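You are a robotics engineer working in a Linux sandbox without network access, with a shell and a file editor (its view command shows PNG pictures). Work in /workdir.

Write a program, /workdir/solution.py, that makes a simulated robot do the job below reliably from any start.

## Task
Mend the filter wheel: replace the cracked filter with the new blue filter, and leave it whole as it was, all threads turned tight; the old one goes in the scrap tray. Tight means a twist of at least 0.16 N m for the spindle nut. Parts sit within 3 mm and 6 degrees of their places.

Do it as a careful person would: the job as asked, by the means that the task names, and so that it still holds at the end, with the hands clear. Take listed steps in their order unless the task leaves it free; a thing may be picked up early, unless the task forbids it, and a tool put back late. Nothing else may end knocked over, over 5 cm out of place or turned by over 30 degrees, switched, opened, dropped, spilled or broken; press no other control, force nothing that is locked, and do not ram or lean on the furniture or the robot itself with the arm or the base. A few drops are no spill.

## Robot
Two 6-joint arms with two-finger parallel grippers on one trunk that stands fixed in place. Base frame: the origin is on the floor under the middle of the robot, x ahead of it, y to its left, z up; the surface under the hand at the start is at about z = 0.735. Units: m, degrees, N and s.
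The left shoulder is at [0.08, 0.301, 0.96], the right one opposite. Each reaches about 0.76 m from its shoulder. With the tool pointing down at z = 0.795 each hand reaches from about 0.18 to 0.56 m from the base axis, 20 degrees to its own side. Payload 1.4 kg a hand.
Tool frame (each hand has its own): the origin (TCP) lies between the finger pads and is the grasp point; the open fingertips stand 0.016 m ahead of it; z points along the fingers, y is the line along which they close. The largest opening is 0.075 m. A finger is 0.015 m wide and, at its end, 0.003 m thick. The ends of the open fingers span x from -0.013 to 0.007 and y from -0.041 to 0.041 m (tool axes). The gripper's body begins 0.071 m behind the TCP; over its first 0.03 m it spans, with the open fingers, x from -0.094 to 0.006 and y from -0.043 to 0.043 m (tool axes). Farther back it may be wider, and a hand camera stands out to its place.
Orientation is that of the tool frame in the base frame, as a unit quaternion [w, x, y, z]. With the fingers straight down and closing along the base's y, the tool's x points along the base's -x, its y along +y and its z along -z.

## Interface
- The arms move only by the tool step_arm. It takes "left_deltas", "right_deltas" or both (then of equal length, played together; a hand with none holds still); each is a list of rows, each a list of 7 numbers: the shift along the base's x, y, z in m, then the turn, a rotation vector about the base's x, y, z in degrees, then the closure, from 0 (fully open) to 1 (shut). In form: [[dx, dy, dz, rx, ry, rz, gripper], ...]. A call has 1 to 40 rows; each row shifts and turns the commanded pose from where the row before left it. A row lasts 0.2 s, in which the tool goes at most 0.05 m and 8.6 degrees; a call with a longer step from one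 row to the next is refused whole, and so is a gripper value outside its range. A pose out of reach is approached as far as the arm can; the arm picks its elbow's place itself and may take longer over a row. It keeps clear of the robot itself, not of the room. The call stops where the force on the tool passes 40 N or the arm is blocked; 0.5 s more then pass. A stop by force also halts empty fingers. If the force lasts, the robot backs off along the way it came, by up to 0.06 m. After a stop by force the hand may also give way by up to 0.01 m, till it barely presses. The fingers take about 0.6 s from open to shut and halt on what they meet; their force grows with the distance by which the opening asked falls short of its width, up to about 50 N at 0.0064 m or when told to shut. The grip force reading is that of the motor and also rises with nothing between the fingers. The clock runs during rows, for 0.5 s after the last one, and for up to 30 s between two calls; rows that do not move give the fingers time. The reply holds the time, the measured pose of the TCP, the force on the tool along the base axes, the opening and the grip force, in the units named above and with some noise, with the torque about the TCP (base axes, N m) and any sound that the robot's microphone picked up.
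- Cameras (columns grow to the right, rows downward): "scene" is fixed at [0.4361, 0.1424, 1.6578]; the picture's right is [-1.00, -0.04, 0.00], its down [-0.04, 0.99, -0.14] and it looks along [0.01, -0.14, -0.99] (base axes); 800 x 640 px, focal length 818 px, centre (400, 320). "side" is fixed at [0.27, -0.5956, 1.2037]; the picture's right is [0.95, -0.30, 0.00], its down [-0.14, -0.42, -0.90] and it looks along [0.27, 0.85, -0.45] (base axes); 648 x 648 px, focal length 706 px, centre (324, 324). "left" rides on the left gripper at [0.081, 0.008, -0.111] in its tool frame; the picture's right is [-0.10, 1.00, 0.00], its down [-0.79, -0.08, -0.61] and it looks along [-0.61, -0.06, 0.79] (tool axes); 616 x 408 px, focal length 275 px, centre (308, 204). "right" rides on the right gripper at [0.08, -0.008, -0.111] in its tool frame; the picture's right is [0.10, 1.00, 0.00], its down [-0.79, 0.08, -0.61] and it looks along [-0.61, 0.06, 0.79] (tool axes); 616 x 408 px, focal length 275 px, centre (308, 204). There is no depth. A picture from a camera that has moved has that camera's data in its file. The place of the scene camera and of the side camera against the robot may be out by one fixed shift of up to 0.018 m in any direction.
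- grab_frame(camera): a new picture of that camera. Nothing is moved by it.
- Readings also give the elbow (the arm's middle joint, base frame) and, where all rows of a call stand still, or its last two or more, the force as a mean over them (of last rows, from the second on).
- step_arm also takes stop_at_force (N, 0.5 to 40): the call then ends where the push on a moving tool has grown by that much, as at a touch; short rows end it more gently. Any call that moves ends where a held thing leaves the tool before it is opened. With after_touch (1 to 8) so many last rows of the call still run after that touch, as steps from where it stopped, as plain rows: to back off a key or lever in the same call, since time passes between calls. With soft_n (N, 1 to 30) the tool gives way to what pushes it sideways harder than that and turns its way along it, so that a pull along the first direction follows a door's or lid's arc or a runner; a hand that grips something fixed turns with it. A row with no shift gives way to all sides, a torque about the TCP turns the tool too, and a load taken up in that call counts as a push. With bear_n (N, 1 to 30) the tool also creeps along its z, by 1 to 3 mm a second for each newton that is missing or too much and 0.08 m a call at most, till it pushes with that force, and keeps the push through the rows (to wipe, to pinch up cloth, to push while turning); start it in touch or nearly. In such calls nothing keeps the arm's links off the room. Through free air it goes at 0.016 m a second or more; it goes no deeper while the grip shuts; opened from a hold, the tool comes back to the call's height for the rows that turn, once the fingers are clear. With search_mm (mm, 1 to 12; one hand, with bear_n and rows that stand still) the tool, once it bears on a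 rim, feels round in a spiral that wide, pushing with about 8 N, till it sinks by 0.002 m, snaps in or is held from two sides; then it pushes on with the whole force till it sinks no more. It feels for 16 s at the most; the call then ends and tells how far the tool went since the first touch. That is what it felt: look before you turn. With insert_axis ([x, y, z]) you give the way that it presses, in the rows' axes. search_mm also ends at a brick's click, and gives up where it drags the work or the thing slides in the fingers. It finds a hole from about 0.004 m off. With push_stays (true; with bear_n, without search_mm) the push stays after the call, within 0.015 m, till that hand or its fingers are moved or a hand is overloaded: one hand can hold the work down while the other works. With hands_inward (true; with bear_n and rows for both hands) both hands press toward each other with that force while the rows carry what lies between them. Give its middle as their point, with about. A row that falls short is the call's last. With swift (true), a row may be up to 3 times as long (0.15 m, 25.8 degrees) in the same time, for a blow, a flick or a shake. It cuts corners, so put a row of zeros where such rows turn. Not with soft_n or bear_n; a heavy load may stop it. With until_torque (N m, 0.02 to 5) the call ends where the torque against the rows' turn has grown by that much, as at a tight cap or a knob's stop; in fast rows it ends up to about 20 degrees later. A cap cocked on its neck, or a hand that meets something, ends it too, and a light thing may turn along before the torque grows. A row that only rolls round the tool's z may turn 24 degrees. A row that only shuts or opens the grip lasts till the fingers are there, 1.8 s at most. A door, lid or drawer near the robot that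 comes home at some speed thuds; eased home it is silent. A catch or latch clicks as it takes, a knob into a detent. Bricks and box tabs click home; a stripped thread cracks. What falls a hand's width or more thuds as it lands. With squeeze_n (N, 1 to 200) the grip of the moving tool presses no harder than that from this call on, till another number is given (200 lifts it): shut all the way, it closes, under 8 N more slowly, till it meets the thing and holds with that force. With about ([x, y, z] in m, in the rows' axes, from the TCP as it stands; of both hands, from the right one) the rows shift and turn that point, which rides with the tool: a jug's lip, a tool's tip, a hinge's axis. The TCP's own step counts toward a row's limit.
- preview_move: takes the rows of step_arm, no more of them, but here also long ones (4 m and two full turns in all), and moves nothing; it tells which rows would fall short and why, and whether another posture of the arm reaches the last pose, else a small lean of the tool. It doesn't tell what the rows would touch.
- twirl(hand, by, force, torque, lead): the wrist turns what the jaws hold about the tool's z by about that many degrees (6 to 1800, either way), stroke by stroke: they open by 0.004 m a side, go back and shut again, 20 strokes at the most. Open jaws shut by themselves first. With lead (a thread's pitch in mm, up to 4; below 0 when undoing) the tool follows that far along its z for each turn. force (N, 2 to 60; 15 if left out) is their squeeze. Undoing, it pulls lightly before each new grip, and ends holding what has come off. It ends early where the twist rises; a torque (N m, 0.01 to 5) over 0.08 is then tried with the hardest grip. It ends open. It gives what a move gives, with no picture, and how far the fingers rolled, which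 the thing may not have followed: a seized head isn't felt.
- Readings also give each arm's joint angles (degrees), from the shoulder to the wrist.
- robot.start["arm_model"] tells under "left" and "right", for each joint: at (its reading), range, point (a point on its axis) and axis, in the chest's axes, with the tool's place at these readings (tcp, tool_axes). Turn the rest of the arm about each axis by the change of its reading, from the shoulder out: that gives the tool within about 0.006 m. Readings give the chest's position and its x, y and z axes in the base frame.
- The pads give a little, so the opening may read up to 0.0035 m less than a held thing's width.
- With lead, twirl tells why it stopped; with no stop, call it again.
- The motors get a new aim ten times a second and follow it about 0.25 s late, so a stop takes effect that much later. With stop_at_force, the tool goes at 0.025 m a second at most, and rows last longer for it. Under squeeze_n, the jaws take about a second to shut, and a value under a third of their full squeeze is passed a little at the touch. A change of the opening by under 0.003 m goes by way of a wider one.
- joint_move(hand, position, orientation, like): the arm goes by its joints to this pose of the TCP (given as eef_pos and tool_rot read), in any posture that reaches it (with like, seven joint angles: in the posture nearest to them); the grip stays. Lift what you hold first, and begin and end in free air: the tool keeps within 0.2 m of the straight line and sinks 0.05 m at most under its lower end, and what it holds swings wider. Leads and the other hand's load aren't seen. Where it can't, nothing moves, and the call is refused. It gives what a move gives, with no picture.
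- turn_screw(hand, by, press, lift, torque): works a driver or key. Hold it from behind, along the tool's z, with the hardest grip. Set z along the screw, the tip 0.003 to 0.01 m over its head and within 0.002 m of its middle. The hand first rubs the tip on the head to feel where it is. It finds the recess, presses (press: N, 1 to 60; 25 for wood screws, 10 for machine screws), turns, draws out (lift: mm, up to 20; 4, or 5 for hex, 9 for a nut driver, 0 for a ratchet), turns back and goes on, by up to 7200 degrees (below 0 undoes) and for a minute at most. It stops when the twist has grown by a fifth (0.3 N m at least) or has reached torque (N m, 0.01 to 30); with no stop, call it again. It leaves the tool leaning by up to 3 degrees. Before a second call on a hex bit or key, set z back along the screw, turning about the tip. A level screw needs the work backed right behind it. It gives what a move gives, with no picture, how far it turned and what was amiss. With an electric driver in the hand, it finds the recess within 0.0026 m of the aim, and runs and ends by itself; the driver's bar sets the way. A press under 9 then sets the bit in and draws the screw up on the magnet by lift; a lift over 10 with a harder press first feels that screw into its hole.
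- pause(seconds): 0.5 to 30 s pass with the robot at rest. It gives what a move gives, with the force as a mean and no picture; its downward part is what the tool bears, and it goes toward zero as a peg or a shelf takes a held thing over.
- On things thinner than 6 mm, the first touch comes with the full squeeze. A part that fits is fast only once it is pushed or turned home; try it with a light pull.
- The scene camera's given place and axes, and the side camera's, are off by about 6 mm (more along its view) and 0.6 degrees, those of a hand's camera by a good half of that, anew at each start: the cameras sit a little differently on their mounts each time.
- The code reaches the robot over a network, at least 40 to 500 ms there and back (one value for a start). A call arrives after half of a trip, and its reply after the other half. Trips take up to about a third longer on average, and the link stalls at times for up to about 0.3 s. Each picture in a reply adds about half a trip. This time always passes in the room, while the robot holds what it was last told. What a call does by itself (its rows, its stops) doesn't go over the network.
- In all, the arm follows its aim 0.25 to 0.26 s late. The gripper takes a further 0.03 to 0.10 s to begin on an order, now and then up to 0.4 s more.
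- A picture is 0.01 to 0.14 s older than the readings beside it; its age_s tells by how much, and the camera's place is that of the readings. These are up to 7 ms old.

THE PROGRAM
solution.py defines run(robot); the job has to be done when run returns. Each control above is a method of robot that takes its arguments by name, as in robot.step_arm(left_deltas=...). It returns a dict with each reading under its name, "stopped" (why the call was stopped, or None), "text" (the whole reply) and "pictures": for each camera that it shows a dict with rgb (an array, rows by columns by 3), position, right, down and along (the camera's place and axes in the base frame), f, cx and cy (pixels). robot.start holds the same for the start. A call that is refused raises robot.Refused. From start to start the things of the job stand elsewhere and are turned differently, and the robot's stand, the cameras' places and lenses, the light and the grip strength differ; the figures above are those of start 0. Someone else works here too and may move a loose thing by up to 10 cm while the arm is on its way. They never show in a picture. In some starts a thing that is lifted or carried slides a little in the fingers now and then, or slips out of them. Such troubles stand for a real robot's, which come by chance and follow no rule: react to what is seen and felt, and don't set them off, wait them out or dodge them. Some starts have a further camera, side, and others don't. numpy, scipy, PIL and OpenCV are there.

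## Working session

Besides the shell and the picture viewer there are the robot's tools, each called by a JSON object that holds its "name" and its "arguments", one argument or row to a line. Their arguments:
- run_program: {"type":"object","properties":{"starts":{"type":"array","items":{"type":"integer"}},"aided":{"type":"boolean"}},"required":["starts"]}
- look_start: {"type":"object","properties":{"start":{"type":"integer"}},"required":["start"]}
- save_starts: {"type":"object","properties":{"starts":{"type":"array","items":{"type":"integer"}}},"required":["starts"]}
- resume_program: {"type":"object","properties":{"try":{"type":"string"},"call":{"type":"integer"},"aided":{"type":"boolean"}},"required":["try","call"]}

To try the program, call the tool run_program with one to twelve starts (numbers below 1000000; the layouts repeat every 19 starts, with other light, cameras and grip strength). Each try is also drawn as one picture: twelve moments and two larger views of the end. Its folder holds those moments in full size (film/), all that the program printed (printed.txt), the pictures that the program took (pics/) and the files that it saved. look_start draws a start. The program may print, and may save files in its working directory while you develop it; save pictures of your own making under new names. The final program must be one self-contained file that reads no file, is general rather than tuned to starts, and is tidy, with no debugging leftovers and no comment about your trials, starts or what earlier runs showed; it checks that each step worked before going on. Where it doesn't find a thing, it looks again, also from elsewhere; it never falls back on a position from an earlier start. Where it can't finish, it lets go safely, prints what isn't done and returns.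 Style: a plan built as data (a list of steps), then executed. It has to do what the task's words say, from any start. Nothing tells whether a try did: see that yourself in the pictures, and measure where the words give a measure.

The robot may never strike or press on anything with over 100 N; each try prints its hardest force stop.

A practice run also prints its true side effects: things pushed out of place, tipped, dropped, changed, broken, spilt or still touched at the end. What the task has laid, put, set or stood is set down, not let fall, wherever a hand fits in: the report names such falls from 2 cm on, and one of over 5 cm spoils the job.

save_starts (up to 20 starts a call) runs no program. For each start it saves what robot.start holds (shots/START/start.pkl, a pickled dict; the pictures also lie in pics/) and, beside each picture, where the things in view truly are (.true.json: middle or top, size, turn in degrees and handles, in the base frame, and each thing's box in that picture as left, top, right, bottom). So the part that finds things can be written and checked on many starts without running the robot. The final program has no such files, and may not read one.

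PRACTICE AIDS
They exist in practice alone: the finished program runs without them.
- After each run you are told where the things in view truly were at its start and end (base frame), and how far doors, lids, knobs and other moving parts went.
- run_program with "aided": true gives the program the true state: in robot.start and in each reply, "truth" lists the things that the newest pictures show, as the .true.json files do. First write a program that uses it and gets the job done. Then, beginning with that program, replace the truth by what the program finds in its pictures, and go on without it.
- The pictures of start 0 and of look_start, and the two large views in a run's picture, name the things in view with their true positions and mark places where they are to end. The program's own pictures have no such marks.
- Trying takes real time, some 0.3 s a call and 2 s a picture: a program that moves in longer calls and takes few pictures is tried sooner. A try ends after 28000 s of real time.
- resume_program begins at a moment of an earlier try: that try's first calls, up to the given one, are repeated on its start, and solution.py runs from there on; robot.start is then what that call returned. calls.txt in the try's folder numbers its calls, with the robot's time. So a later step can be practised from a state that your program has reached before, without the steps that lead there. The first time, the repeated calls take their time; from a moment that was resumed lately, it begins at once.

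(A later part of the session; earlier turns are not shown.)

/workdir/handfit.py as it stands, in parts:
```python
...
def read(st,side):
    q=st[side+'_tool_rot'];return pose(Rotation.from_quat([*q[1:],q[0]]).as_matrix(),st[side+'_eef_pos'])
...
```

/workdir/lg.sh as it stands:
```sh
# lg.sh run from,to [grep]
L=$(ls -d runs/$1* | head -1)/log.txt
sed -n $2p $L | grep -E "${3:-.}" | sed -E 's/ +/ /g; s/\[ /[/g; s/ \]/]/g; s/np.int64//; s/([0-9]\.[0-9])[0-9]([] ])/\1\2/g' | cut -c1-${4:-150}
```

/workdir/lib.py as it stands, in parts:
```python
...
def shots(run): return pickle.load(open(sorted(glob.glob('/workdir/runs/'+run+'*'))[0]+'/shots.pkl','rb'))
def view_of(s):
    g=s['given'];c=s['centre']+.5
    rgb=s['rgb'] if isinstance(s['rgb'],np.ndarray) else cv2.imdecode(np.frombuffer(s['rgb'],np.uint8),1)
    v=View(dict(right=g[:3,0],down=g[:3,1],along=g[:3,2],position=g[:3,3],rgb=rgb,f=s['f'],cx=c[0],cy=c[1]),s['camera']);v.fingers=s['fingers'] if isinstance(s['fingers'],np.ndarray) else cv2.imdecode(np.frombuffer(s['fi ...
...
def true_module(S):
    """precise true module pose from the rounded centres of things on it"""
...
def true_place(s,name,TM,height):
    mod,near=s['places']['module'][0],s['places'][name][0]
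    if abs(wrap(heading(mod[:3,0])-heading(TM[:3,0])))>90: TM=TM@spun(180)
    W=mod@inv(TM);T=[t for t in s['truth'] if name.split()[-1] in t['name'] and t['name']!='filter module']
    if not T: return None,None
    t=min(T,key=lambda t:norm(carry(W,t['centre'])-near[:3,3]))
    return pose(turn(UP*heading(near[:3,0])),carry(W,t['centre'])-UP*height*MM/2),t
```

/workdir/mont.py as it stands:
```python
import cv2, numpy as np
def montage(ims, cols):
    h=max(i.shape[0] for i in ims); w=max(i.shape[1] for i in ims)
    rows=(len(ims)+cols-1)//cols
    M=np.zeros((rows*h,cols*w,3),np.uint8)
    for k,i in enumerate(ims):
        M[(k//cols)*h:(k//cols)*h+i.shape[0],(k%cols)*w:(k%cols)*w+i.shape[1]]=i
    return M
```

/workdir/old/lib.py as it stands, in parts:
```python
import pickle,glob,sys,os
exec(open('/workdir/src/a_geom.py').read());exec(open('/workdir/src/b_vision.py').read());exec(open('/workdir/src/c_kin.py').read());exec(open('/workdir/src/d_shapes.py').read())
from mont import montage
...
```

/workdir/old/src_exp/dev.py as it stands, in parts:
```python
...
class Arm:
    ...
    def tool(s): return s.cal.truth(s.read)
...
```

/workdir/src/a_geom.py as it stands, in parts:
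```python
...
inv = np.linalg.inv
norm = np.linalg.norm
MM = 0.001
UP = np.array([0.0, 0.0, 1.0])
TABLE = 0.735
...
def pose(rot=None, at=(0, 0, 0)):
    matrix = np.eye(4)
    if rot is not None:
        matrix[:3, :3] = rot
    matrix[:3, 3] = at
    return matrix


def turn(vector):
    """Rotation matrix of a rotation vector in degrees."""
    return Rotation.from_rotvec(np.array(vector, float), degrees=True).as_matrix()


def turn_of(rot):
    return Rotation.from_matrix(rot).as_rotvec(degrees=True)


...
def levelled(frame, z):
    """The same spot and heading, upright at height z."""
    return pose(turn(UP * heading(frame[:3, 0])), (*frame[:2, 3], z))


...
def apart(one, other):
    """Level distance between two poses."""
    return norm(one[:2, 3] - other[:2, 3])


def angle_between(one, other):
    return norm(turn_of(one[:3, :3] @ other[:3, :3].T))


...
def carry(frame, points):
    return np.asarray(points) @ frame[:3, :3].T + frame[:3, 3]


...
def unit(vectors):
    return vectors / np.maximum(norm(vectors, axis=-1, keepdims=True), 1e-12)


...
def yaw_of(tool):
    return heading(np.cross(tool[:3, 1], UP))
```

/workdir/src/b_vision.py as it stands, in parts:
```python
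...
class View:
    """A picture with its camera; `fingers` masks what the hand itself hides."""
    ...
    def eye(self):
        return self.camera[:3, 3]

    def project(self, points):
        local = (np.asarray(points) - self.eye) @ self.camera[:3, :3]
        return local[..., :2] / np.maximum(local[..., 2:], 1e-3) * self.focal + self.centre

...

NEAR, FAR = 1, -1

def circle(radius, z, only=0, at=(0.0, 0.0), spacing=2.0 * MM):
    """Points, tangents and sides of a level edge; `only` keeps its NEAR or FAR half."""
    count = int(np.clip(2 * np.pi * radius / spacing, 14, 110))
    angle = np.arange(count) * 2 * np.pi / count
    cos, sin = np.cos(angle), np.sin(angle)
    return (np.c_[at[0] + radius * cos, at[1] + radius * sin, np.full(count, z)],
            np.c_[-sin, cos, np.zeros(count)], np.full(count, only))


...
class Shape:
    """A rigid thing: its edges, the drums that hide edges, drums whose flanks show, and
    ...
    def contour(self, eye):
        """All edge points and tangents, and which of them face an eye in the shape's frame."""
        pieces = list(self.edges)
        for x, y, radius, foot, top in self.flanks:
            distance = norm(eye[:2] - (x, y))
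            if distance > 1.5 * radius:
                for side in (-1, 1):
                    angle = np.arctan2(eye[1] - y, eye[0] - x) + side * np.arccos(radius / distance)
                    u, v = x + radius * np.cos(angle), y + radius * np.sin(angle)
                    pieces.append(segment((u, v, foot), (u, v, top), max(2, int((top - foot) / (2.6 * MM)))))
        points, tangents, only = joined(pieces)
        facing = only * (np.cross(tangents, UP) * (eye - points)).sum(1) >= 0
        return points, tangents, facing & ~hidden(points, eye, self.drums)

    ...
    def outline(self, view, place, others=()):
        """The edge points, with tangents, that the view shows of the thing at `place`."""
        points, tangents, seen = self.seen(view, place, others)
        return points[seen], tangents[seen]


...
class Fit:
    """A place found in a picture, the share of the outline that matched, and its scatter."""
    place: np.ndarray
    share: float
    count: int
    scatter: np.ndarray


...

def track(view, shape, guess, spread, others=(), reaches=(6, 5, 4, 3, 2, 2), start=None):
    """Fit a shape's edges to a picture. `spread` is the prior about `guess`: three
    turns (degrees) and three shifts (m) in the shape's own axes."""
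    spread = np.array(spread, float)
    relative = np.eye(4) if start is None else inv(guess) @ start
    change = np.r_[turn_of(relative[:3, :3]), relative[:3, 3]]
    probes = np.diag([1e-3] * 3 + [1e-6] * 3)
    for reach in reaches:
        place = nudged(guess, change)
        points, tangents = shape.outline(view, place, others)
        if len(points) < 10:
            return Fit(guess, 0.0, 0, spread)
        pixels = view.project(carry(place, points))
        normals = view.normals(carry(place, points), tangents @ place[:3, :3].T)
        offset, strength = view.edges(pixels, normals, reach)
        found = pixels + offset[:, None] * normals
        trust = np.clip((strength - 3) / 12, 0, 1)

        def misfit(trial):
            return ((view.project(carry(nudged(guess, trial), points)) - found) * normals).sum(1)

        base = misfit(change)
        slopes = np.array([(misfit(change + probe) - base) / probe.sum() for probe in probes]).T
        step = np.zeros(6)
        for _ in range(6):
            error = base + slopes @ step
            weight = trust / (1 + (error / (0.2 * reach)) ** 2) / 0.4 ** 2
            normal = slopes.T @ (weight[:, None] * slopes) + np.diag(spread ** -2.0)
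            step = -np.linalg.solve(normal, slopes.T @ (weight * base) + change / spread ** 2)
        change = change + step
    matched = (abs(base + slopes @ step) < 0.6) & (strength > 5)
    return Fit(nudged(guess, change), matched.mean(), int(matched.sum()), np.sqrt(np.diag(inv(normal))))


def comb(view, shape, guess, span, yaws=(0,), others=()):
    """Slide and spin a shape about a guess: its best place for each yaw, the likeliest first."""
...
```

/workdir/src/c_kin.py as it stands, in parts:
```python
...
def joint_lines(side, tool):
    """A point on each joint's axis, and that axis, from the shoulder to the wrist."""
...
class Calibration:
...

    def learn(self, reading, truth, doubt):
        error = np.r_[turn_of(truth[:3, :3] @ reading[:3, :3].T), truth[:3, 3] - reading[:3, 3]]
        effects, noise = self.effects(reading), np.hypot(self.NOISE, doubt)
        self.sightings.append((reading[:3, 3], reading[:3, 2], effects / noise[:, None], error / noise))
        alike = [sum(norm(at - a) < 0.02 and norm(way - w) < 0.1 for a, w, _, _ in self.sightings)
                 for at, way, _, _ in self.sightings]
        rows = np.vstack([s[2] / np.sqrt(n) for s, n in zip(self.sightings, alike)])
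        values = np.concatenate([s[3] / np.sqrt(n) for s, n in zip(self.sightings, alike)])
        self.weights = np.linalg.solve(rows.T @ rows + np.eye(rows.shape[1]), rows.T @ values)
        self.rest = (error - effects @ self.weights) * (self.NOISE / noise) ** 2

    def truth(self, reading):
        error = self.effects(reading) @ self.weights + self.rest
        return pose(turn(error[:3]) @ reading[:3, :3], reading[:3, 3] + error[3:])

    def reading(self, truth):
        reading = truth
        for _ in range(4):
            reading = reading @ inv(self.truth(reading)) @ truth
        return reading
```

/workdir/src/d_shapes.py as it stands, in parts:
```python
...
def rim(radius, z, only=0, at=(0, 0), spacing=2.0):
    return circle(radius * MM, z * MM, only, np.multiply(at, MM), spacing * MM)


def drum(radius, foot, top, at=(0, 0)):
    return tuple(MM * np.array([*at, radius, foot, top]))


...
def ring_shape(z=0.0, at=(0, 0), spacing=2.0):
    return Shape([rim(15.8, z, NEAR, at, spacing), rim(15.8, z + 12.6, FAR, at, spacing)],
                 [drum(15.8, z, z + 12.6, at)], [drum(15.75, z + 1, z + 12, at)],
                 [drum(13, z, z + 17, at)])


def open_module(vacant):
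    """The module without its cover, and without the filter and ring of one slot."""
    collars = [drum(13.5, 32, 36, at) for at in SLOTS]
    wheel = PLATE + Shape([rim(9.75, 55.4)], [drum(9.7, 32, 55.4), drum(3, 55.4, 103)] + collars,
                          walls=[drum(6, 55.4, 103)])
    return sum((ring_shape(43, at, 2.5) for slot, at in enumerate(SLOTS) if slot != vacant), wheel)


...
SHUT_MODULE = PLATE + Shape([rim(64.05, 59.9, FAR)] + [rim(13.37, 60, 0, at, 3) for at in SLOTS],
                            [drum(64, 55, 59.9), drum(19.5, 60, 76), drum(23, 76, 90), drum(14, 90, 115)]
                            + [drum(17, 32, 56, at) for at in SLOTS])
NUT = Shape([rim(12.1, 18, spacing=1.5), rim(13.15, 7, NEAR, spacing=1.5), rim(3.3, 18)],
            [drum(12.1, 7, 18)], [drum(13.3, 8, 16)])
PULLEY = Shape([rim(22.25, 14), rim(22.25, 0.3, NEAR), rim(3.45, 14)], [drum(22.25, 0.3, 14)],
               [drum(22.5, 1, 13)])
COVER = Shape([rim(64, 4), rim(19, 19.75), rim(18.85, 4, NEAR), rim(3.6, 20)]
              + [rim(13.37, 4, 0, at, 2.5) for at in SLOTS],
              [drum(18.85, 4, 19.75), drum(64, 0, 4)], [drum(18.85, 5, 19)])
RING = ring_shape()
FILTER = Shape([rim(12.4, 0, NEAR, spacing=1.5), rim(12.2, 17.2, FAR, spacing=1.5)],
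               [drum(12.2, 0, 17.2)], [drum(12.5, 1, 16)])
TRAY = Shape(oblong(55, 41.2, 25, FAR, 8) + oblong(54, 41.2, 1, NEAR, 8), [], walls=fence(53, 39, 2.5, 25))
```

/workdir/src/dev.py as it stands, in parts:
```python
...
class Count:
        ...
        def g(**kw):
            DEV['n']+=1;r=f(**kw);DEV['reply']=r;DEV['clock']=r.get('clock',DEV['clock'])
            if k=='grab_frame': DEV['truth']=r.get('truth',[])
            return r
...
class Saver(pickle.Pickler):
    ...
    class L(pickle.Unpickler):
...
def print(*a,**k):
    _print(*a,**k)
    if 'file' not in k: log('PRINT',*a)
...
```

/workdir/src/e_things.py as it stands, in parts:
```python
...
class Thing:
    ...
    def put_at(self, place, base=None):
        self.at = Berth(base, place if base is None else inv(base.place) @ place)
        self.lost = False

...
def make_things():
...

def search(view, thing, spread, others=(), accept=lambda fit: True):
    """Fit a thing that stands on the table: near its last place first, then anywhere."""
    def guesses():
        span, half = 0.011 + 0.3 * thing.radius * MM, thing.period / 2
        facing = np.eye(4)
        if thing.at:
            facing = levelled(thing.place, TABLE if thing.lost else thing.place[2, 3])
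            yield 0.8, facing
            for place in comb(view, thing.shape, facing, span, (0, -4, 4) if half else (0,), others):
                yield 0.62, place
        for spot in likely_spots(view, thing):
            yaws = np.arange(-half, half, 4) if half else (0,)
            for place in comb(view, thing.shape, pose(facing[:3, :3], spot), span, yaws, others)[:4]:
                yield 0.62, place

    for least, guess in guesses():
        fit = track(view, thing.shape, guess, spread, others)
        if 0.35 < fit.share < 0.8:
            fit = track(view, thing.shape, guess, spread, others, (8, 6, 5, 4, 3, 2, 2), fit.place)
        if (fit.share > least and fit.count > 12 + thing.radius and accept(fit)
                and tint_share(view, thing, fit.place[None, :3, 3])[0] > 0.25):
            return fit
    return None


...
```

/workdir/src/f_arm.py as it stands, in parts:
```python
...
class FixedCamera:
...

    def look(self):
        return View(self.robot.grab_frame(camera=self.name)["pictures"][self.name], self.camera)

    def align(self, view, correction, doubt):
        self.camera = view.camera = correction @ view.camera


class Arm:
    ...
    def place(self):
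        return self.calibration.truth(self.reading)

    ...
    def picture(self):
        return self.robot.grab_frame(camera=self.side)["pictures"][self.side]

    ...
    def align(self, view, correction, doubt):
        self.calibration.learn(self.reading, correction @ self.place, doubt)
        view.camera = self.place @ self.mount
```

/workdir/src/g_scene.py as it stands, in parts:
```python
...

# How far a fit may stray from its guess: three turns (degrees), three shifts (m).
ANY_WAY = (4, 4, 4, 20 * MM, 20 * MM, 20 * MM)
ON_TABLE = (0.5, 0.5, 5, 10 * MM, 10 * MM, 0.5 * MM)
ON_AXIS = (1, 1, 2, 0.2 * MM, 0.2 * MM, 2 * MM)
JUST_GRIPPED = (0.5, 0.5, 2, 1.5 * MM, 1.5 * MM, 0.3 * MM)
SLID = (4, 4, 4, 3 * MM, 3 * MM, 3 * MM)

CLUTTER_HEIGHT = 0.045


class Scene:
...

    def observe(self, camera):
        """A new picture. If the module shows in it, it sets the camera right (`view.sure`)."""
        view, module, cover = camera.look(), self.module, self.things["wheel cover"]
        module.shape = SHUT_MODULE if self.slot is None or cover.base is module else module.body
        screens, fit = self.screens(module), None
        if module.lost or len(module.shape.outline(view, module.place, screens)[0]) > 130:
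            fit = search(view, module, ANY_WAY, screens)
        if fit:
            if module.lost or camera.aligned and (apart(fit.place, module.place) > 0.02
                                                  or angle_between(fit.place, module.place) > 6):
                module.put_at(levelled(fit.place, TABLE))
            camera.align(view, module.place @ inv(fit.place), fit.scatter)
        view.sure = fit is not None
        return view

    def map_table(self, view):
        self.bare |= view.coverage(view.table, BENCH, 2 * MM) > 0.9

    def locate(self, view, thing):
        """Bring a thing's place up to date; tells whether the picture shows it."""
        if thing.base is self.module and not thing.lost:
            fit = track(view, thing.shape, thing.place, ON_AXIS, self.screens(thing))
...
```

View /workdir/v/a.png

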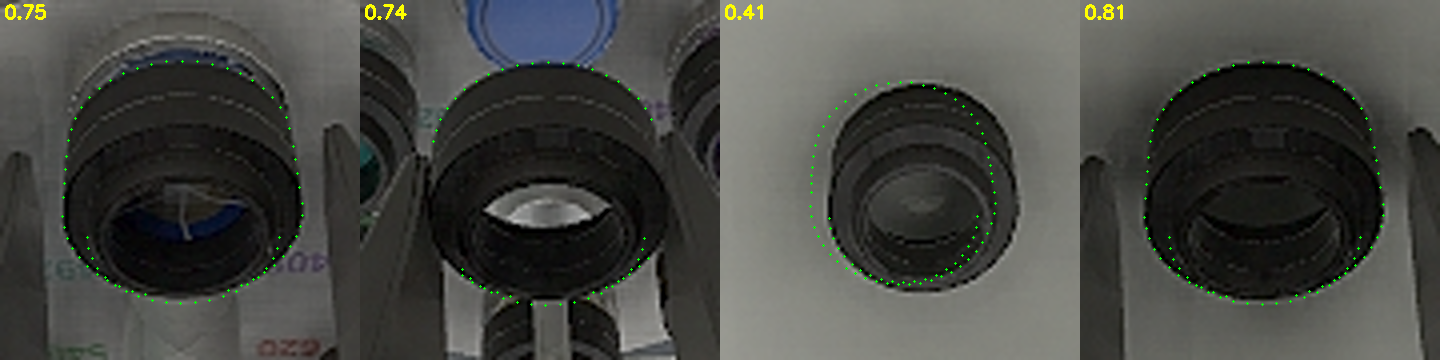

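```bash
cd /workdir && cat > p1.py <<'EOF'
from lib import *
S=shots('019');L=[]
st=pickle.load(open('shots/0/start.pkl','rb'));w,x,y,z=st['left_tool_rot'];R0=pose(Rotation.from_quat([x,y,z,w]).as_matrix(),st['left_eef_pos']);G=inv(R0)@View(st['pictures']['left']).given
for i in list(range(83,90))+list(range(111,156))+list(range(163,174))+list(range(191,198)):
    s=S[i];v=view_of(s);m=s['places']['module'][0];sh=open_module(s['slot'])
    others=[(FILTER if 'filter' in k else RING,p) for k,(p,b,l) in s['places'].items() if b=='left']
    f=track(v,sh,m,ANY_WAY,others);tool=m@inv(f.place)@s['tool'];rd=s['given']@inv(G)
    J=np.array([np.r_[a,np.radians(np.cross(a,rd[:3,3]-p))] for p,a in joint_lines('left',rd)]).T
    L.append((i,s['call'],rd,tool,J,f))
def d(a,b): return np.r_[turn_of(b[:3,:3]@a[:3,:3].T),b[:3,3]-a[:3,3]]
for a,b in zip(L,L[1:]):
    if b[1]-a[1]==2:
        qr=np.linalg.solve(a[4],d(a[2],b[2]));e=d(a[3],b[3])-d(a[2],b[2]);qe=np.linalg.solve(a[4],e)
        print(b[0],'dq',qr,'err',qe,'mm',e[3:]*1e3)
print(L[10][5].scatter*[1,1,1,1e3,1e3,1e3])
EOF
python3 p1.py | sed -E 's/ +/ /g' | head -48
```

```text
84 dq [-0.08 2.11 3.07 -5.01 -0.46 -0.45] err [ 0.06 0.01 -0.09 0.01 -0.09 -0.09] mm [0.58 0.46 0.32]
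85 dq [-0.17 1.79 0.85 -2.69 -0.01 -0.12] err [ 0.14 -0.05 0.08 -0.03 0. 0.02] mm [-0.07 1.04 -0.02]
86 dq [-0.31 0.95 1.02 -1.86 -0.33 -0.02] err [-0.03 0.04 -0.06 0.05 -0.04 -0.09] mm [ 0.06 -0.15 -0.05]
87 dq [ 0.13 0.91 0.17 -1.15 0.43 -0.03] err [-0.19 0.01 -0.07 0.1 -0.09 0.01] mm [-0.22 -1.05 0.15]
88 dq [ 0.17 0.03 0.05 -0.04 0.03 0.07] err [-0.09 -0.03 0.05 -0.02 -0.01 0. ] mm [-0.31 -0.57 -0. ]
112 dq [-3.64 2.28 2.19 -4.7 -6.88 -0.05] err [ 0.1 -0.07 0.18 -0.14 0.23 -0.04] mm [-0.38 0.09 -0.19]
113 dq [-0.19 1.27 -0.25 -0.5 -0.48 -0.3 ] err [-0.06 0.02 -0.09 0.08 -0.05 -0.06] mm [ 0.13 -0.34 0.2 ]
114 dq [ 0.32 0.5 0.61 -1.64 0.13 -0.13] err [-0.3 0.11 -0.23 0.26 -0.04 -0.03] mm [-0.28 -1.94 0.06]
115 dq [ 0.11 0.09 0.61 -0.6 0.01 -0.01] err [ 0.05 -0.12 0.2 -0.2 0.01 0.04] mm [-0.11 0.42 0.12]
116 dq [ 0.15 -0.07 -0.2 0.03 0.02 0.05] err [-0.08 0.12 -0.16 0.14 -0.07 -0.07] mm [ 0.11 -0.45 -0.17]
117 dq [-0.05 0.13 0.05 -0.02 -0.06 0.29] err [ 0.09 -0.09 0.11 -0.08 0.11 0.05] mm [-0.08 0.36 0.18]
119 dq [ 4.2 2.78 -4.93 5.86 9.22 0.27] err [-0.15 0.16 -0.23 0.2 -0.23 0.1 ] mm [ 0.25 -0.36 -0.12]
120 dq [-0.11 0.92 0.99 -1.8 0.01 -0.01] err [ 0.11 -0.01 -0.07 0.1 -0.01 -0.01] mm [0.26 0.73 0.31]
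121 dq [ 0.09 0.39 0.83 -1.65 0.21 -0.05] err [-0.12 0.12 -0.13 0.12 -0.09 -0.02] mm [-0.11 -0.56 -0.35]
123 dq [ -1.36 -2.96 7.84 -10.35 -2.73 -0. ] err [ 0.14 -0.06 -0.19 0.24 0.15 -0.07] mm [0.46 0.41 1.07]
124 dq [-0.1 0.84 0.3 -1.32 -0.03 -0.06] err [ 0.01 -0.08 0.12 -0.07 0.01 0.01] mm [-0.3 0.16 0.06]
125 dq [-0.09 0.94 0.32 -1. -0.53 -0.36] err [-0.15 -0.02 0.02 0.01 -0.02 -0.02] mm [-0.36 -0.91 0.01]
126 dq [ 0.23 0.16 0.34 -0.88 0.02 0.17] err [-0.15 0.05 -0.1 0.12 -0.03 -0.03] mm [-0.17 -1. 0. ]
127 dq [ 0.02 0. -0. 0.01 0. 0.01] err [-0.01 -0.01 0.04 -0.06 -0.01 -0.01] mm [-0.03 -0.06 -0.04]
128 dq [ 0.28 0.32 -0.13 -0.09 0.31 0.05] err [ 0.12 0.06 -0.09 0.12 0.03 0.02] mm [ 0.15 0.75 -0.13]
130 dq [ 0.52 -0.43 3.55 -5.22 1. 0.02] err [-0.05 -0.04 -0.11 0.17 -0.1 -0.02] mm [ 0.08 -0.11 0.56]
131 dq [-0.08 1.05 0.36 -1.44 0.22 -0.14] err [ 0.14 -0.02 -0.02 0.01 0.03 0.06] mm [0.35 0.88 0.22]
132 dq [ 0.17 0.56 0.68 -1.3 0.38 0.06] err [-0.14 -0.01 -0. 0.03 -0.07 -0.06] mm [-0.28 -0.76 0. ]
134 dq [ -0.41 -2.8 7.42 -10.29 -1.04 0.24] err [ 0.2 -0. -0.23 0.41 0.03 -0.1 ] mm [0.2 1.17 0.61]
135 dq [-0.12 1.06 1.03 -2.59 0.02 0.26] err [-0.05 -0.04 0.08 -0.11 -0.09 0. ] mm [-0.04 -0.05 0.06]
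136 dq [-0.34 0.87 -0.12 -0.45 -0.49 -0.01] err [ 0.04 -0.08 0.05 -0.06 0.09 0.01] mm [0.09 0.04 0.35]
137 dq [-0.02 0.73 0.01 -0.59 -0.12 -0.35] err [ 0.01 0.02 0.03 -0.07 0.01 0.03] mm [ 0.05 0.04 -0.12]
138 dq [ 0.42 -0.05 -0.06 0.06 0.56 0.05] err [-0.28 0.06 -0.03 0.04 -0.08 -0.03] mm [-0.52 -1.63 -0.32]
139 dq [ 0.05 -0.34 0.38 -0.29 -0.06 0.06] err [-0.01 -0.05 0.03 -0.01 0.03 -0.01] mm [-0.1 -0.17 0.19]
141 dq [-0.82 0.72 1.46 -3.06 -1.32 -0.16] err [ 0.33 -0.1 -0.03 0.07 0.02 0.01] mm [0.69 2.08 0.7 ]
142 dq [-0.42 1.64 0.71 -2.63 -0.27 -0.14] err [-0.03 0.1 -0.09 -0.07 0. 0.03] mm [ 0.57 -0.33 -0.11]
143 dq [-0.03 0.44 0.37 -0.78 0.01 0.02] err [ 0.02 -0.04 0.2 -0.19 -0. -0.01] mm [-0.48 0.26 -0.31]
144 dq [-0.04 0.3 0.17 -0.38 -0.02 -0.04] err [ 0.01 -0.03 -0.05 0.15 0.01 0.02] mm [-0.08 0.1 0.21]
145 dq [-0.02 0.36 -0.47 -0.02 -0.03 -0.03] err [-0.03 -0.05 0.04 -0.02 0.01 -0. ] mm [-0.11 -0.23 0.17]
146 dq [ 0.21 -0.33 0.33 0.01 0.05 0.03] err [-0.21 0.13 -0.04 -0.06 -0.06 -0.03] mm [-0.22 -1.27 -0.58]
148 dq [ 1.05 1.64 -1.49 1.55 1.85 -0.09] err [-0.17 0.01 -0.06 0.02 -0.11 0.06] mm [ 0.14 -0.84 0.23]
149 dq [ 0.09 1. 0.68 -1.53 0.04 0.02] err [ 0.05 -0.01 -0.1 0.17 -0.04 -0.03] mm [0.19 0.41 0.28]
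150 dq [ 0.04 0.73 0.92 -2.37 0.08 0.32] err [-0.06 -0.03 0.06 -0.06 -0.02 0.05] mm [-0.18 -0.29 -0.01]
152 dq [-0.02 0.8 0.48 -0.59 -0.22 0.06] err [ 0. -0.03 -0.16 0.23 -0.01 -0.08] mm [ 0.25 -0.07 0.6 ]
153 dq [-0.21 0.9 1.27 -2.48 -0.05 -0.04] err [ 0.13 0.01 0.05 -0.09 -0.02 0.03] mm [ 0.21 0.92 -0.16]
154 dq [ 0.14 0.94 0.06 -0.93 0.03 0.08] err [-0.13 -0. 0.01 -0.03 -0.01 -0.01] mm [-0.15 -0.88 0.02]
164 dq [ 0.13 1.65 1.33 -3.29 1.05 -0.17] err [-0.14 0.01 -0.09 0.11 0.02 0.06] mm [-0.16 -0.94 0.25]
165 dq [ 0.54 0.97 0.57 -1.21 0.53 0.15] err [-0.1 0.05 -0.06 0.05 -0.1 -0.04] mm [-0.02 -0.44 -0.09]
166 dq [-0.1 0.69 0.35 -1.12 -0.05 0.16] err [ 0.11 0.05 -0.09 0.1 0.06 -0.05] mm [ 0.18 0.51 -0.02]
168 dq [ 0.22 1.57 -1.87 1.97 0.37 0.07] err [-0.19 -0.03 0.02 -0.06 -0.14 -0.05] mm [-0.04 -0.92 0.15]
169 dq [ 0.49 1.23 0.6 -1.31 1.09 -0.02] err [-0.02 0.1 -0.14 0.12 -0.06 0.02] mm [ 0.15 0.05 -0.15]
170 dq [-0.05 0.59 0.12 -0.92 -0.09 -0. ] err [ 0.04 0.05 -0.06 0.05 0.07 -0.07] mm [ 0.03 0.02 -0.14]
171 dq [-0.04 0.14 -0.11 -0.11 0.02 -0.03] err [ 0.06 -0.14 0.2 -0.15 0.03 0.07] mm [-0.2 0.42 0.17]
```

```bash
cd /workdir && cp -r src old/src_019 && python3 - <<'EOF'
import re
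def sub(path,a,b):
    s=open(path).read();assert s.count(a)==1,(path,a,s.count(a));open(path,'w').write(s.replace(a,b))
D='src/d_shapes.py'
sub(D,'''    return Shape([rim(15.8, z, NEAR, at, spacing), rim(15.8, z + 12.6, FAR, at, spacing)],
                 [drum(15.8, z, z + 12.6, at)], [drum(15.75, z + 1, z + 12, at)],
                 [drum(13, z, z + 17, at)])''','''    return Shape([rim(15.65, z, NEAR, at, spacing), rim(15.75, z + 13, FAR, at, spacing),
                  rim(12.4, z + 17, BACK, at, spacing)],
                 [drum(15.75, z, z + 13, at), drum(12.9, z + 13, z + 17.4, at)],
                 [drum(15.75, z + 1, z + 12, at)])''')
sub(D,'''NUT = Shape([rim(12.1, 18, spacing=1.5), rim(13.15, 7, NEAR, spacing=1.5), rim(3.3, 18)],
            [drum(12.1, 7, 18)], [drum(13.3, 8, 16)])''','''NUT = Shape([rim(12.1, 18.3, spacing=1.5), rim(13.05, 7.3, NEAR, spacing=1.5), rim(3.4, 18.3)],
            [drum(12.1, 7, 18.3)], [drum(13.2, 8, 16)])''')
sub(D,"rim(22.25, 14), rim(22.25, 0.3, NEAR), rim(3.45, 14)], [drum(22.25, 0.3, 14)],\n               [drum(22.5, 1, 13)]","rim(22.2, 14), rim(22.25, 0.3, NEAR), rim(3.5, 14)], [drum(22.2, 0.3, 14)],\n               [drum(22.6, 1, 13)]")
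sub(D,'''FILTER = Shape([rim(12.4, 0, NEAR, spacing=1.5), rim(12.2, 17.2, FAR, spacing=1.5)],
               [drum(12.2, 0, 17.2)], [drum(12.5, 1, 16)])''','''FILTER = Shape([rim(11.8, 0, NEAR, spacing=1.5), rim(12.05, 17.2, FAR, spacing=1.5),
                rim(10.9, 18, NEAR, spacing=1.5)], [drum(12, 0, 17.2)], [drum(12.2, 1, 14)])''')
B='src/b_vision.py'
sub(B,'NEAR, FAR = 1, -1','NEAR, FAR, BACK = 1, -1, -2')
sub(B,'`only` keeps its NEAR or FAR half."""','`only` keeps its NEAR or FAR half, or its BACK third."""')
sub(B,'''        facing = only * (np.cross(tangents, UP) * (eye - points)).sum(1) >= 0
''','''        towards = (np.cross(tangents, UP) * unit((eye - points) * (1, 1, 0))).sum(1)
        facing = only * towards >= 1.3 * (only == BACK)
''')
sub(B,'''    """A place found in a picture, the share of the outline that matched, and its scatter."""
    place: np.ndarray
    share: float
    count: int
    scatter: np.ndarray''','''    """A place found in a picture, the share and the number of outline points that matched,
    and the covariance of three turns and three shifts in the shape's axes."""
    place: np.ndarray
    share: float
    count: int
    doubt: np.ndarray''')
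sub(B,'''def track(view, shape, guess, spread, others=(), reaches=(6, 5, 4, 3, 2, 2), start=None):
    """Fit a shape's edges to a picture. `spread` is the prior about `guess`: three
    turns (degrees) and three shifts (m) in the shape's own axes."""
    spread = np.array(spread, float)
''','''def track(view, shape, guess, spread, others=(), reaches=(6, 5, 4, 3, 2, 2), start=None, yaw=None):
    """Fit a shape's edges to a picture. `spread` is the prior about `guess`: three turns
    (degrees) and three shifts (m), in the shape's own axes or in those of the heading `yaw`."""
    axes = np.kron(np.eye(2), np.eye(3) if yaw is None else guess[:3, :3].T @ turn(UP * yaw))
    prior = axes @ np.diag(np.array(spread, float) ** -2) @ axes.T
''')
sub(B,'return Fit(guess, 0.0, 0, spread)','return Fit(guess, 0.0, 0, inv(prior))')
sub(B,'''            normal = slopes.T @ (weight[:, None] * slopes) + np.diag(spread ** -2.0)
            step = -np.linalg.solve(normal, slopes.T @ (weight * base) + change / spread ** 2)''','''            normal = slopes.T @ (weight[:, None] * slopes) + prior
            step = -np.linalg.solve(normal, slopes.T @ (weight * base) + prior @ change)''')
sub(B,'int(matched.sum()), np.sqrt(np.diag(inv(normal))))','int(matched.sum()), inv(normal))')
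EOF
cat > f5.py <<'EOF'
from lib import *
S=shots('019');TM=true_module(S);T=make_things()
print('in hand, loose depth')
for n,idx in (('new filter',(111,118,122,129,133,140,147,151,155,163,167)),('baffle ring',(191,193,195)),('spindle nut',(55,)),('belt pulley',(63,))):
    for i in idx:
        s=S[i];v=view_of(s);p,t=true_place(s,n,TM,T[n].height);g=s['places'][n][0];g=levelled(g,g[2,3]);y=yaw_of(s['tool'])
        f=track(v,T[n].shape,g,(1,5,1,3*MM,1*MM,3*MM),(),(9,7,5,4,3,2,2),yaw=y)
        R=turn(UP*y);c=carry(f.place,(0,0,T[n].height*MM/2))-carry(p,(0,0,T[n].height*MM/2))
        print(i,n[:3],f"{f.share:.2f} n{f.count}",R.T@c*1e3,'lean',R.T@np.degrees(f.place[:3,2]*(1,1,0)),t['tilt'],np.sqrt(np.diag(f.doubt))[3:]*1e3)
print('on table')
for i in list(range(104,111))+list(range(156,163))+list(range(95,102)):
    n='new filter' if i>103 else 'cracked filter'
    s=S[i];v=view_of(s);g=s['places'][n][0]
    f=track(v,FILTER,g,(.5,.5,1,5*MM,5*MM,5*MM));print(i,f"{f.share:.2f}",(f.place[:3,3]-UP*TABLE)*1e3,np.sqrt(f.doubt[5,5])*1e3)
EOF
python3 f5.py | sed -E 's/ +/ /g; s/([0-9]\.[0-9][0-9])[0-9]+/\1/g'
```

```text
in hand, loose depth
111 new 0.89 n48 [0.25 0.13 0.22] lean [-0.21 -0.03 0. ] 0 [0.33 0.16 0.24]
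118 new 0.84 n46 [1.11 0.21 0.25] lean [ 0.45 -4.73 0. ] 7 [0.35 0.16 0.26]
122 new 0.66 n37 [ 1.01 0.09 -0.38] lean [-0.09 0.42 0. ] 7 [0.41 0.18 0.32]
129 new 0.85 n47 [1.12 0.67 0.25] lean [ 0.41 -0.21 0. ] 2 [0.36 0.18 0.23]
133 new 0.88 n49 [ 0.39 0.36 -0.25] lean [6.19 1.06 0. ] 8 [0.37 0.18 0.22]
140 new 0.84 n46 [-0.22 1. 0.75] lean [ 0.77 -0.59 0. ] 2 [0.39 0.18 0.19]
147 new 0.91 n50 [1.45 0.16 0.08] lean [-0.26 -1.08 0. ] 3 [0.39 0.18 0.17]
151 new 0.88 n49 [1.13 0.17 0.45] lean [ 0.01 -0.14 0. ] 2 [0.4 0.18 0.18]
155 new 0.91 n49 [1.36 0.72 1.51] lean [ 1.47 -0.49 0. ] 4 [0.37 0.17 0.18]
163 new 0.75 n43 [0.15 0.8 0.05] lean [-6.07 1.59 0. ] 2 [0.37 0.13 0.32]
167 new 0.84 n46 [ 1.33 0.09 -1.3 ] lean [-1.37 -0.5 0. ] 6 [0.33 0.13 0.29]
191 baf 0.88 n35 [ 0.66 -0.15 0.26] lean [ 0.4 -0.08 0. ] 0 [0.09 0.39 0.35]
193 baf 0.73 n36 [-0.92 0.42 0.56] lean [-5.43 0.01 0. ] 0 [0.1 0.37 0.33]
195 baf 0.84 n32 [ 1.09 0.34 -1.02] lean [ 3.45 -0.25 0. ] 0 [0.1 0.43 0.39]
55 spi 0.90 n56 [ 1.27 0.37 -0.14] lean [0.11 0.4 0. ] 0 [0.34 0.33 0.4 ]
63 bel 0.97 n88 [-1.03 1.25 0.97] lean [-0.32 0.34 0. ] 1 [0.06 0.19 0.19]
on table
104 0.89 [580.65 38.42 0.45] 0.36
105 0.90 [580.67 38.38 -0.56] 0.26
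106 0.94 [580.67 36.86 1.21] 0.22
107 0.93 [580.5 37.32 -0.39] 0.20
108 0.94 [580.38 37.18 -0.25] 0.18
109 0.85 [580.13 37.14 -0.78] 0.20
110 0.91 [580.46 36.89 0.19] 0.23
156 0.83 [378.73 -19.43 6.11] 0.41
157 0.88 [379.28 -19.09 6.7 ] 0.29
158 0.91 [379.49 -18.65 7.07] 0.26
159 0.94 [377.89 -20.27 7.54] 0.23
160 0.93 [377.57 -20.59 7.07] 0.22
161 0.85 [377.64 -20.55 7.38] 0.22
162 0.95 [379.04 -21.25 8.75] 0.26
95 0.46 [386.45 -10.4 -23.77] 0.91
96 0.81 [372. -17.43 -1.51] 0.35
97 0.88 [372.06 -17.25 -1.71] 0.30
98 0.82 [373.45 -18.13 -1.34] 0.27
99 0.74 [373.83 -18.3 -2.16] 0.26
100 0.71 [373.87 -18.5 -2.25] 0.27
101 0.68 [373.38 -18.32 -2.01] 0.33
```

```bash
cd /workdir && sh lg.sh 019 866,905 | cut -c1-125; sh lg.sh 019 979,990 | cut -c1-125
```

```text
 553 t687 l recover n15 cmd[0.3 -0.0 70.3] got[0.2 -1.1 70.1] at[-53.2 7.0 152.0] y-20 l34 F[-1.3 -0.2 -3.2] Mz-0.0 w23.5
 554 t690 l travel n10 cmd[-60.3 -219.1 -90.9] got[-63.1 -220.9 -90.7] at[-116.3 -213.9 61.3] y-20 l35 F[-3.1 3.8 1.1] Mz-0.0
 555 look#155 left mind_grip
 belief-truth blue filter [3.9 -1. -0.1] tilt4/0.4
 fit mind_grip share0.9 n37 d[0.0 0.3 0.2] turn[0.7 0.4 0.]
 556 t691 l set_down n3 cmd[1.3 -0.2 -19.9] got[0.8 -0.9 -18.8] at[-115.4 -214.8 42.4] y-20 l34 F[-1.6 1.7 2.] Mz-0.0 w23.5
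 557 t693 l set_down n4 cmd[0.4 0.6 -14.0] got[1.8 1.9 -13.8] at[-113.6 -212.8 28.6] y-20 l34 F[-0.6 -0.8 1.6] Mz0.0 w23.5
 558 t694 l feel n1 cmd[-0.0 0.0 -1.9] got[-0.0 0.1 -1.3] at[-113.7 -212.6 27.2] y-20 l34 F[-0.1 0.1 1.6] Mz0.0 w23.5
 559 t694 l feel n1 cmd[-0.0 0.0 -1.9] got[-0.0 0.7 -2.7] at[-113.7 -211.8 24.4] y-20 l34 F[-2. 1. 0.3] Mz0.0 w23.5
 560 t695 l feel n1 cmd[-0.0 0.0 -1.9] got[-0.2 -0.3 -1.6] at[-114.0 -212.1 22.8] y-20 l34 F[-2.5 0.6 0.6] Mz0.0 w23.5
 561 t696 l feel n1 cmd[-0.0 0.0 -1.9] got[0.7 -0. -0.6] at[-113.3 -212.1 22.2] y-20 l34 F[-2.8 1.9 3.1] Mz0.0 w23.5
 562 t697 l feel n1 cmd[-0.0 0.0 -1.9] got[0.3 -0.2 -0.3] at[-112.9 -212.4 21.8] y-20 l34 F[-1.1 -0.1 7.5] Mz0.0 w23.5
 563 t698 l feel n1 cmd[0.0 -0.0 3.] got[0.1 -0.5 0.7] at[-112.8 -213.0 22.5] y-20 l34 F[-2.6 1.1 2.2] Mz0.0 w23.5
 564 t699 l jaws n1 cmd[0. 0. 0.] got[-0.1 -0.3 0.1] at[-112.9 -213.3 22.7] y-20 l34 F[-2. 2.7 0.9] Mz0.0 w33.8
 565 t701 l let_go n6 cmd[0.1 -0.1 35.1] got[-0.4 0.7 33.1] at[-113.3 -212.6 55.9] y-20 l34 F[0.8 -0.3 -3.8] Mz-0.0 w33.8
 choose new filter [0.3 -0.0]->[0.4 0.2]: ('left', (-10), 19) 1.1s
 566 t703 l jaws n1 cmd[0. 0. 0.] got[-0.1 -0.2 -0.1] at[-113.4 -212.8 55.8] y-20 l34 F[0.1 -0.2 -1.2] Mz0.0 w33.8
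 567 t704 l travel n3 cmd[2.3 -3.2 26.7] got[3.8 -4.3 26.7] at[-109.6 -217.1 82.5] y-10 l19 F[-4.4 4.4 0.9] Mz0.0 w33.8
 568 look#156 left close_in
 module share0.7 n151 tries4 d[1.0 2.7 0.0] turn[1.2 -0.2 -0.1]
 new filter share0.7 n48 tries4 d[2.4 -0.2 1.2] turn[0.1 0.1 -0.]
 569 t706 l close_in n4 cmd[2.2 1.4 -30.3] got[1.4 0.6 -29.3] at[-108.5 -217.5 58.0] y-10 l19 F[-1.1 1.4 1.] Mz0.0 w33.8
 570 look#157 left close_in
 module NOT FOUND [0.57, 0.58, 0.56, 0.56, 0.66, 0.57, 0.69, 0.5]
 new filter share0.8 n52 tries1 d[0.1 0.3 2.] turn[0.1 -0.1 -0.]
 571 t711 l close_in n2 cmd[1.0 1.2 -10.8] got[0.8 2.5 -11.8] at[-107.6 -215.0 46.1] y-10 l19 F[1.4 -1.3 -0.1] Mz0.0 w33.8
 572 look#158 left close_in
 module NOT FOUND [0.6, 0.6, 0.73, 0.6, 0.72, 0.6, 0.47, 0.4]
 new filter share0.8 n54 tries1 d[-0.2 0.5 1.1] turn[-0. -0.1 -0.]
 573 t716 l close_in n3 cmd[-0.0 -0.8 -8.8] got[-0.2 -2.2 -8.3] at[-107.9 -217.2 37.8] y-10 l19 F[-0.6 -0.8 -0.5] Mz-0.0 w33.
 574 look#159 left close_in
 module NOT FOUND [0.63, 0.52, 0.69, 0.52, 0.61, 0.52, 0.58, 0.5]
 new filter share0.9 n58 tries1 d[-1.8 -1.5 0.9] turn[0.0 -0.2 -0.]
 575 t720 l close_in n2 cmd[-1.7 -0.1 -6.5] got[-1.6 0.9 -6.5] at[-109.5 -216.3 31.3] y-10 l19 F[-1.1 1.8 1.4] Mz-0.0 w33.8
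 576 look#160 left close_in
 module NOT FOUND [0.57, 0.56, 0.72, 0.54, 0.57, 0.58, 0.75, 0.5]
 new filter share0.8 n53 tries1 d[-0.7 -0.2 0.0] turn[-0.3 -0.0 -0.]
 577 t724 l close_in n1 cmd[-0.7 -1.3 -0.0] got[0.1 -0.8 -0.4] at[-109.3 -217.1 30.9] y-10 l19 F[-3. 1.9 0.4] Mz-0.0 w33.8
 578 look#161 left close_in
 module NOT FOUND [0.64, 0.61, 0.73, 0.61, 0.64, 0.67, 0.52, 0.6]
 choose baffle ring [0.4 0.4]->[0.4 0.2]: ('left', (0), 10) 1.1s
 622 t770 l jaws n1 cmd[0. 0. 0.] got[0.1 -0. 0.] at[-50.7 5.2 93.4] y-10 l16 F[0.5 0.1 -1.3] Mz-0.0 w40.1
 623 t773 l travel n11 cmd[-9.8 254.2 -16.5] got[-6.3 257.7 -16.0] at[-57.0 263.0 77.4] y-0 l10 F[-3.5 -2.2 0.8] Mz0.0 w40.1
 624 look#175 left close_in
 module share0.6 n151 tries4 d[1.4 -2.4 -1.5] turn[-1.2 -0.0 0.1]
 baffle ring NOT FOUND [0.54, 0.54, 0.54, 0.54, 0.47, 0.47, 0.31, 0.2]
 625 look#176 left close_in
 module share0.7 n153 tries4 d[0.1 -0.6 0.9] turn[-0.3 -0.0 -0.]
 baffle ring NOT FOUND [0.51, 0.51, 0.51, 0.51, 0.46, 0.46, 0.19, 0.2]
PRINT fit baffle ring: the baffle ring is not where it was
 626 t775 l jaws n1 cmd[0. 0. 0.] got[0.2 -0.1 0.4] at[-57.5 263.5 85.3] y-0 l10 F[-2.7 -0.9 -0.3] Mz0.0 w47.9
 627 t779 l recover n15 cmd[0.2 0.1 70.4] got[-2.3 -0.0 67.5] at[-59.9 263.4 152.8] y0 l10 F[-0.8 0. -1.3] Mz0.0 w47.9
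```

```bash
cd /workdir && cat > ed.py <<'EOF'
def sub(path,a,b):
    path='/workdir/src/'+path;s=open(path).read();assert s.count(a)==1,(path,a,s.count(a));open(path,'w').write(s.replace(a,b))
def cut(path,start,end,new):
    path='/workdir/src/'+path;s=open(path).read();assert s.count(start)==1,(start,s.count(start));i=s.index(start);j=s.index(end,i+len(start)) if end else len(s);open(path,'w').write(s[:i]+new+s[j:])
EOF
python3 - <<'EOF'
from ed import *
cut('c_kin.py','    def learn(self','    def truth(','''    def learn(self, reading, truth, doubt):
        """Take in a sighting; `doubt` is its covariance, as turns and shifts of the tool."""
        error = np.r_[turn_of(truth[:3, :3] @ reading[:3, :3].T), truth[:3, 3] - reading[:3, 3]]
        effects, noise = self.effects(reading), np.diag(self.NOISE ** 2)
        scale = inv(np.linalg.cholesky(noise + doubt))
        self.sightings.append((reading[:3, 3], reading[:3, 2], scale @ effects, scale @ error))
        alike = [sum(norm(at - a) < 0.02 and norm(way - w) < 0.1 for a, w, _, _ in self.sightings)
                 for at, way, _, _ in self.sightings]
        rows = np.vstack([s[2] / np.sqrt(n) for s, n in zip(self.sightings, alike)])
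        values = np.concatenate([s[3] / np.sqrt(n) for s, n in zip(self.sightings, alike)])
        self.weights = np.linalg.solve(rows.T @ rows + np.eye(rows.shape[1]), rows.T @ values)
        self.rest = noise @ np.linalg.solve(noise + doubt, error - effects @ self.weights)

''')
sub('f_arm.py','''    def align(self, view, correction, doubt):
        self.camera = view.camera = correction @ view.camera''','''    def align(self, view, fit, place):
        self.camera = view.camera = place @ inv(fit.place) @ view.camera''')
sub('f_arm.py','''    def align(self, view, correction, doubt):
        self.calibration.learn(self.reading, correction @ self.place, doubt)
''','''    def align(self, view, fit, place):
        """Learn from a landmark that stands at `place` but was seen as `fit`."""
        spread = np.kron(np.eye(2), place[:3, :3])
        spread[3:, :3] = np.radians(np.cross(place[:3, :3].T, self.place[:3, 3] - place[:3, 3]).T)
        self.calibration.learn(self.reading, place @ inv(fit.place) @ self.place, 2 * spread @ fit.doubt @ spread.T)
''')
cut('g_scene.py','# How far a fit','CLUTTER_HEIGHT =','''# How far a fit may stray from its guess: three turns (degrees), three shifts (m).
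ANY_WAY = (4, 4, 4, 20 * MM, 20 * MM, 20 * MM)
EXPECTED = (0.4, 0.4, 0.4, 3 * MM, 3 * MM, 1.5 * MM)
ON_TABLE = (0.5, 0.5, 5, 10 * MM, 10 * MM, 1 * MM)
ON_AXIS = (0.7, 0.7, 2, 0.3 * MM, 0.3 * MM, 2 * MM)
JUST_GRIPPED = (0.3, 0.4, 2, 1.5 * MM, 1.5 * MM, 1 * MM)
SLID = (0.3, 3, 2, 3 * MM, 0.7 * MM, 3 * MM)

''')
cut('g_scene.py','    def observe(','    def map_table','''    def observe(self, camera):
        """A new picture. If the module shows in it, it sets the camera right (`view.sure`)."""
        view, module, cover = camera.look(), self.module, self.things["wheel cover"]
        module.shape = SHUT_MODULE if self.slot is None or cover.base is module else module.body
        screens, fit = self.screens(module), None
        if module.lost:
            fit = search(view, module, ANY_WAY, screens)
        elif camera.faces(view, module.place):
            if camera.aligned:
                fit = find_near(view, module.shape, module.place, EXPECTED, screens)
            if not fit and len(module.shape.outline(view, module.place, screens)[0]) > 130:
                fit = search(view, module, ANY_WAY, screens)
        if fit:
            if module.lost or camera.aligned and (apart(fit.place, module.place) > 0.02
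                                                  or angle_between(fit.place, module.place) > 6):
                module.put_at(levelled(fit.place, TABLE))
            camera.align(view, fit, module.place)
        view.sure = fit is not None
        return view

''')
sub('f_arm.py','''    def look(self):
        return View(self.robot''','''    def faces(self, view, place):
        return True

    def look(self):
        return View(self.robot''')
sub('f_arm.py','''    def look(self):
        view = View(self.picture()''','''    def faces(self, view, place):
        """Whether a place is well within the picture; at its margin, fits are not to be trusted."""
        return (abs(view.project(place[:3, 3] + 0.03 * UP) - view.centre) < (125, 170)).all()

    def look(self):
        view = View(self.picture()''')
sub('e_things.py','def search(view','''def find_near(view, shape, place, spread, others):
    """Fit a shape that is a few millimetres from `place` at most; None if it is not there."""
    fits = [track(view, shape, place, spread, others, (4, 3, 2, 2), start)
            for start in comb(view, shape, place, 6 * MM, others=others) + [place]]
    best = max(fits, key=lambda fit: fit.share)
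    return best if best.share > 0.55 and best.count > 30 else None


def search(view''')
EOF
cat > f6.py <<'EOF'
from lib import *
S=shots('019');TM=true_module(S);T=make_things()
for i in (206,207,208,216,217,218,225,226,234,235,243,244,252,253,114,120,197,72):
    s=S[i];v=view_of(s);m=s['places']['module'][0];sh=open_module(s['slot'])
    others=[(T[k].shape,p) for k,(p,b,l) in s['places'].items() if b in('left','module') and not l]
    n=len(sh.outline(v,m,others)[0]);f=find_near(v,sh,m,EXPECTED,others)
    if not f: print(i,n,'none');continue
    o=f"{i} n{n} {f.share:.2f} d{(f.place-m)[:3,3]*1e3} turn{turn_of(f.place[:3,:3]@m[:3,:3].T)} sd{np.sqrt(np.diag(f.doubt))*[1,1,1,1e3,1e3,1e3]}"
    if i>200 or i==72:
        p,t=true_place(s,'wheel cover',TM,20);c=s['places']['wheel cover'][0];C=m@inv(f.place)
        g=track(v,COVER,c,SLID,(),(9,7,5,4,3,2,2),yaw=yaw_of(s['tool']))
        o+=f" cover {g.share:.2f} err{(C@g.place-p)[:3,3]*1e3} h{(p[2,3]-TABLE)*1e3:.0f}"
    print(o)
EOF
python3 f6.py | sed -E 's/ +/ /g'
```

```text
206 n77 0.99 d[-0.99 0.38 -0.15] turn[ 0.35 0.14 -0.04] sd[0.29 0.13 0.07 0.09 0.19 0.33] cover 0.85 err[0.2 0.95 0.83] h138
207 n75 0.97 d[-0.87 -0.84 0.14] turn[ 0.15 0.11 -0.17] sd[0.28 0.12 0.07 0.08 0.18 0.32] cover 0.86 err[-0.15 0.46 0.33] h119
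208 n139 0.81 d[ 0.91 0.14 -0. ] turn[-0.14 -0.38 -0.07] sd[0.09 0.16 0.08 0.17 0.33 0.31] cover 0.88 err[-1.58 -2.76 4.15] h40
216 n67 0.97 d[-2.46 -3.52 2.36] turn[-0.09 0.33 0.19] sd[0.3 0.14 0.1 0.08 0.22 0.27] cover 0.83 err[-0.05 0.42 1.39] h137
217 n62 1.00 d[-2.43 -2.63 2.19] turn[0.07 0.39 0.04] sd[0.26 0.13 0.08 0.07 0.18 0.25] cover 0.83 err[-0.21 0.87 0.46] h117
218 n181 0.81 d[ 1.17 0.31 -0.36] turn[-0.3 -0.3 -0.16] sd[0.07 0.15 0.07 0.18 0.24 0.19] cover 0.89 err[-2.67 -3.46 4.36] h35
225 n65 0.99 d[-3.07 -2.73 1.86] turn[-0.08 0.4 0.15] sd[0.29 0.13 0.1 0.08 0.22 0.27] cover 0.82 err[-0.48 0.74 0.79] h136
226 n62 0.99 d[-2.12 -2.66 2.51] turn[0.04 0.34 0.01] sd[0.26 0.13 0.08 0.07 0.18 0.25] cover 0.81 err[0.15 0.63 1.5 ] h117
234 n67 0.97 d[-2.08 -1.85 2.03] turn[-0.16 0.46 0.22] sd[0.29 0.13 0.1 0.08 0.22 0.27] cover 0.82 err[0.01 0.12 0.68] h135
235 n64 0.97 d[-1.43 -1.61 2.31] turn[-0.02 0.34 0.09] sd[0.28 0.13 0.08 0.07 0.18 0.27] cover 0.81 err[-0.13 0.28 1.13] h117
243 n72 0.99 d[-1.49 -1.72 1.13] turn[0.09 0.3 0.15] sd[0.29 0.13 0.1 0.08 0.22 0.27] cover 0.84 err[-0.13 0.65 0.57] h140
244 n66 0.99 d[-1.23 -1.2 1.66] turn[0.15 0.31 0.13] sd[0.27 0.13 0.08 0.07 0.18 0.26] cover 0.81 err[-0.26 0.32 0.82] h117
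252 n65 0.99 d[-2.77 -3.43 2.29] turn[0.13 0.35 0.22] sd[0.29 0.14 0.1 0.08 0.22 0.28] cover 0.82 err[-0.44 0.13 0.84] h139
253 n62 1.00 d[-2.86 -3.67 2.27] turn[0.1 0.5 0.28] sd[0.26 0.13 0.08 0.07 0.19 0.24] cover 0.83 err[-0.42 0.4 1.23] h115
114 n318 0.74 d[-0.3 0.11 -0.3 ] turn[0.06 0.29 0.09] sd[0.05 0.04 0.04 0.03 0.08 0.05]
120 n318 0.78 d[-0.19 0.01 -0.11] turn[0.01 0.08 0.03] sd[0.06 0.05 0.04 0.03 0.07 0.05]
197 n315 0.90 d[-0.04 0.01 -0.13] turn[0. 0.1 0. ] sd[0.06 0.05 0.04 0.03 0.06 0.05]
72 n58 0.72 d[ 0.57 -1.21 -0.65] turn[-0.21 0.09 0.01] sd[0.34 0.16 0.28 0.32 0.46 0.45] cover 0.90 err[ 0.84 -0.77 0.08] h40
```

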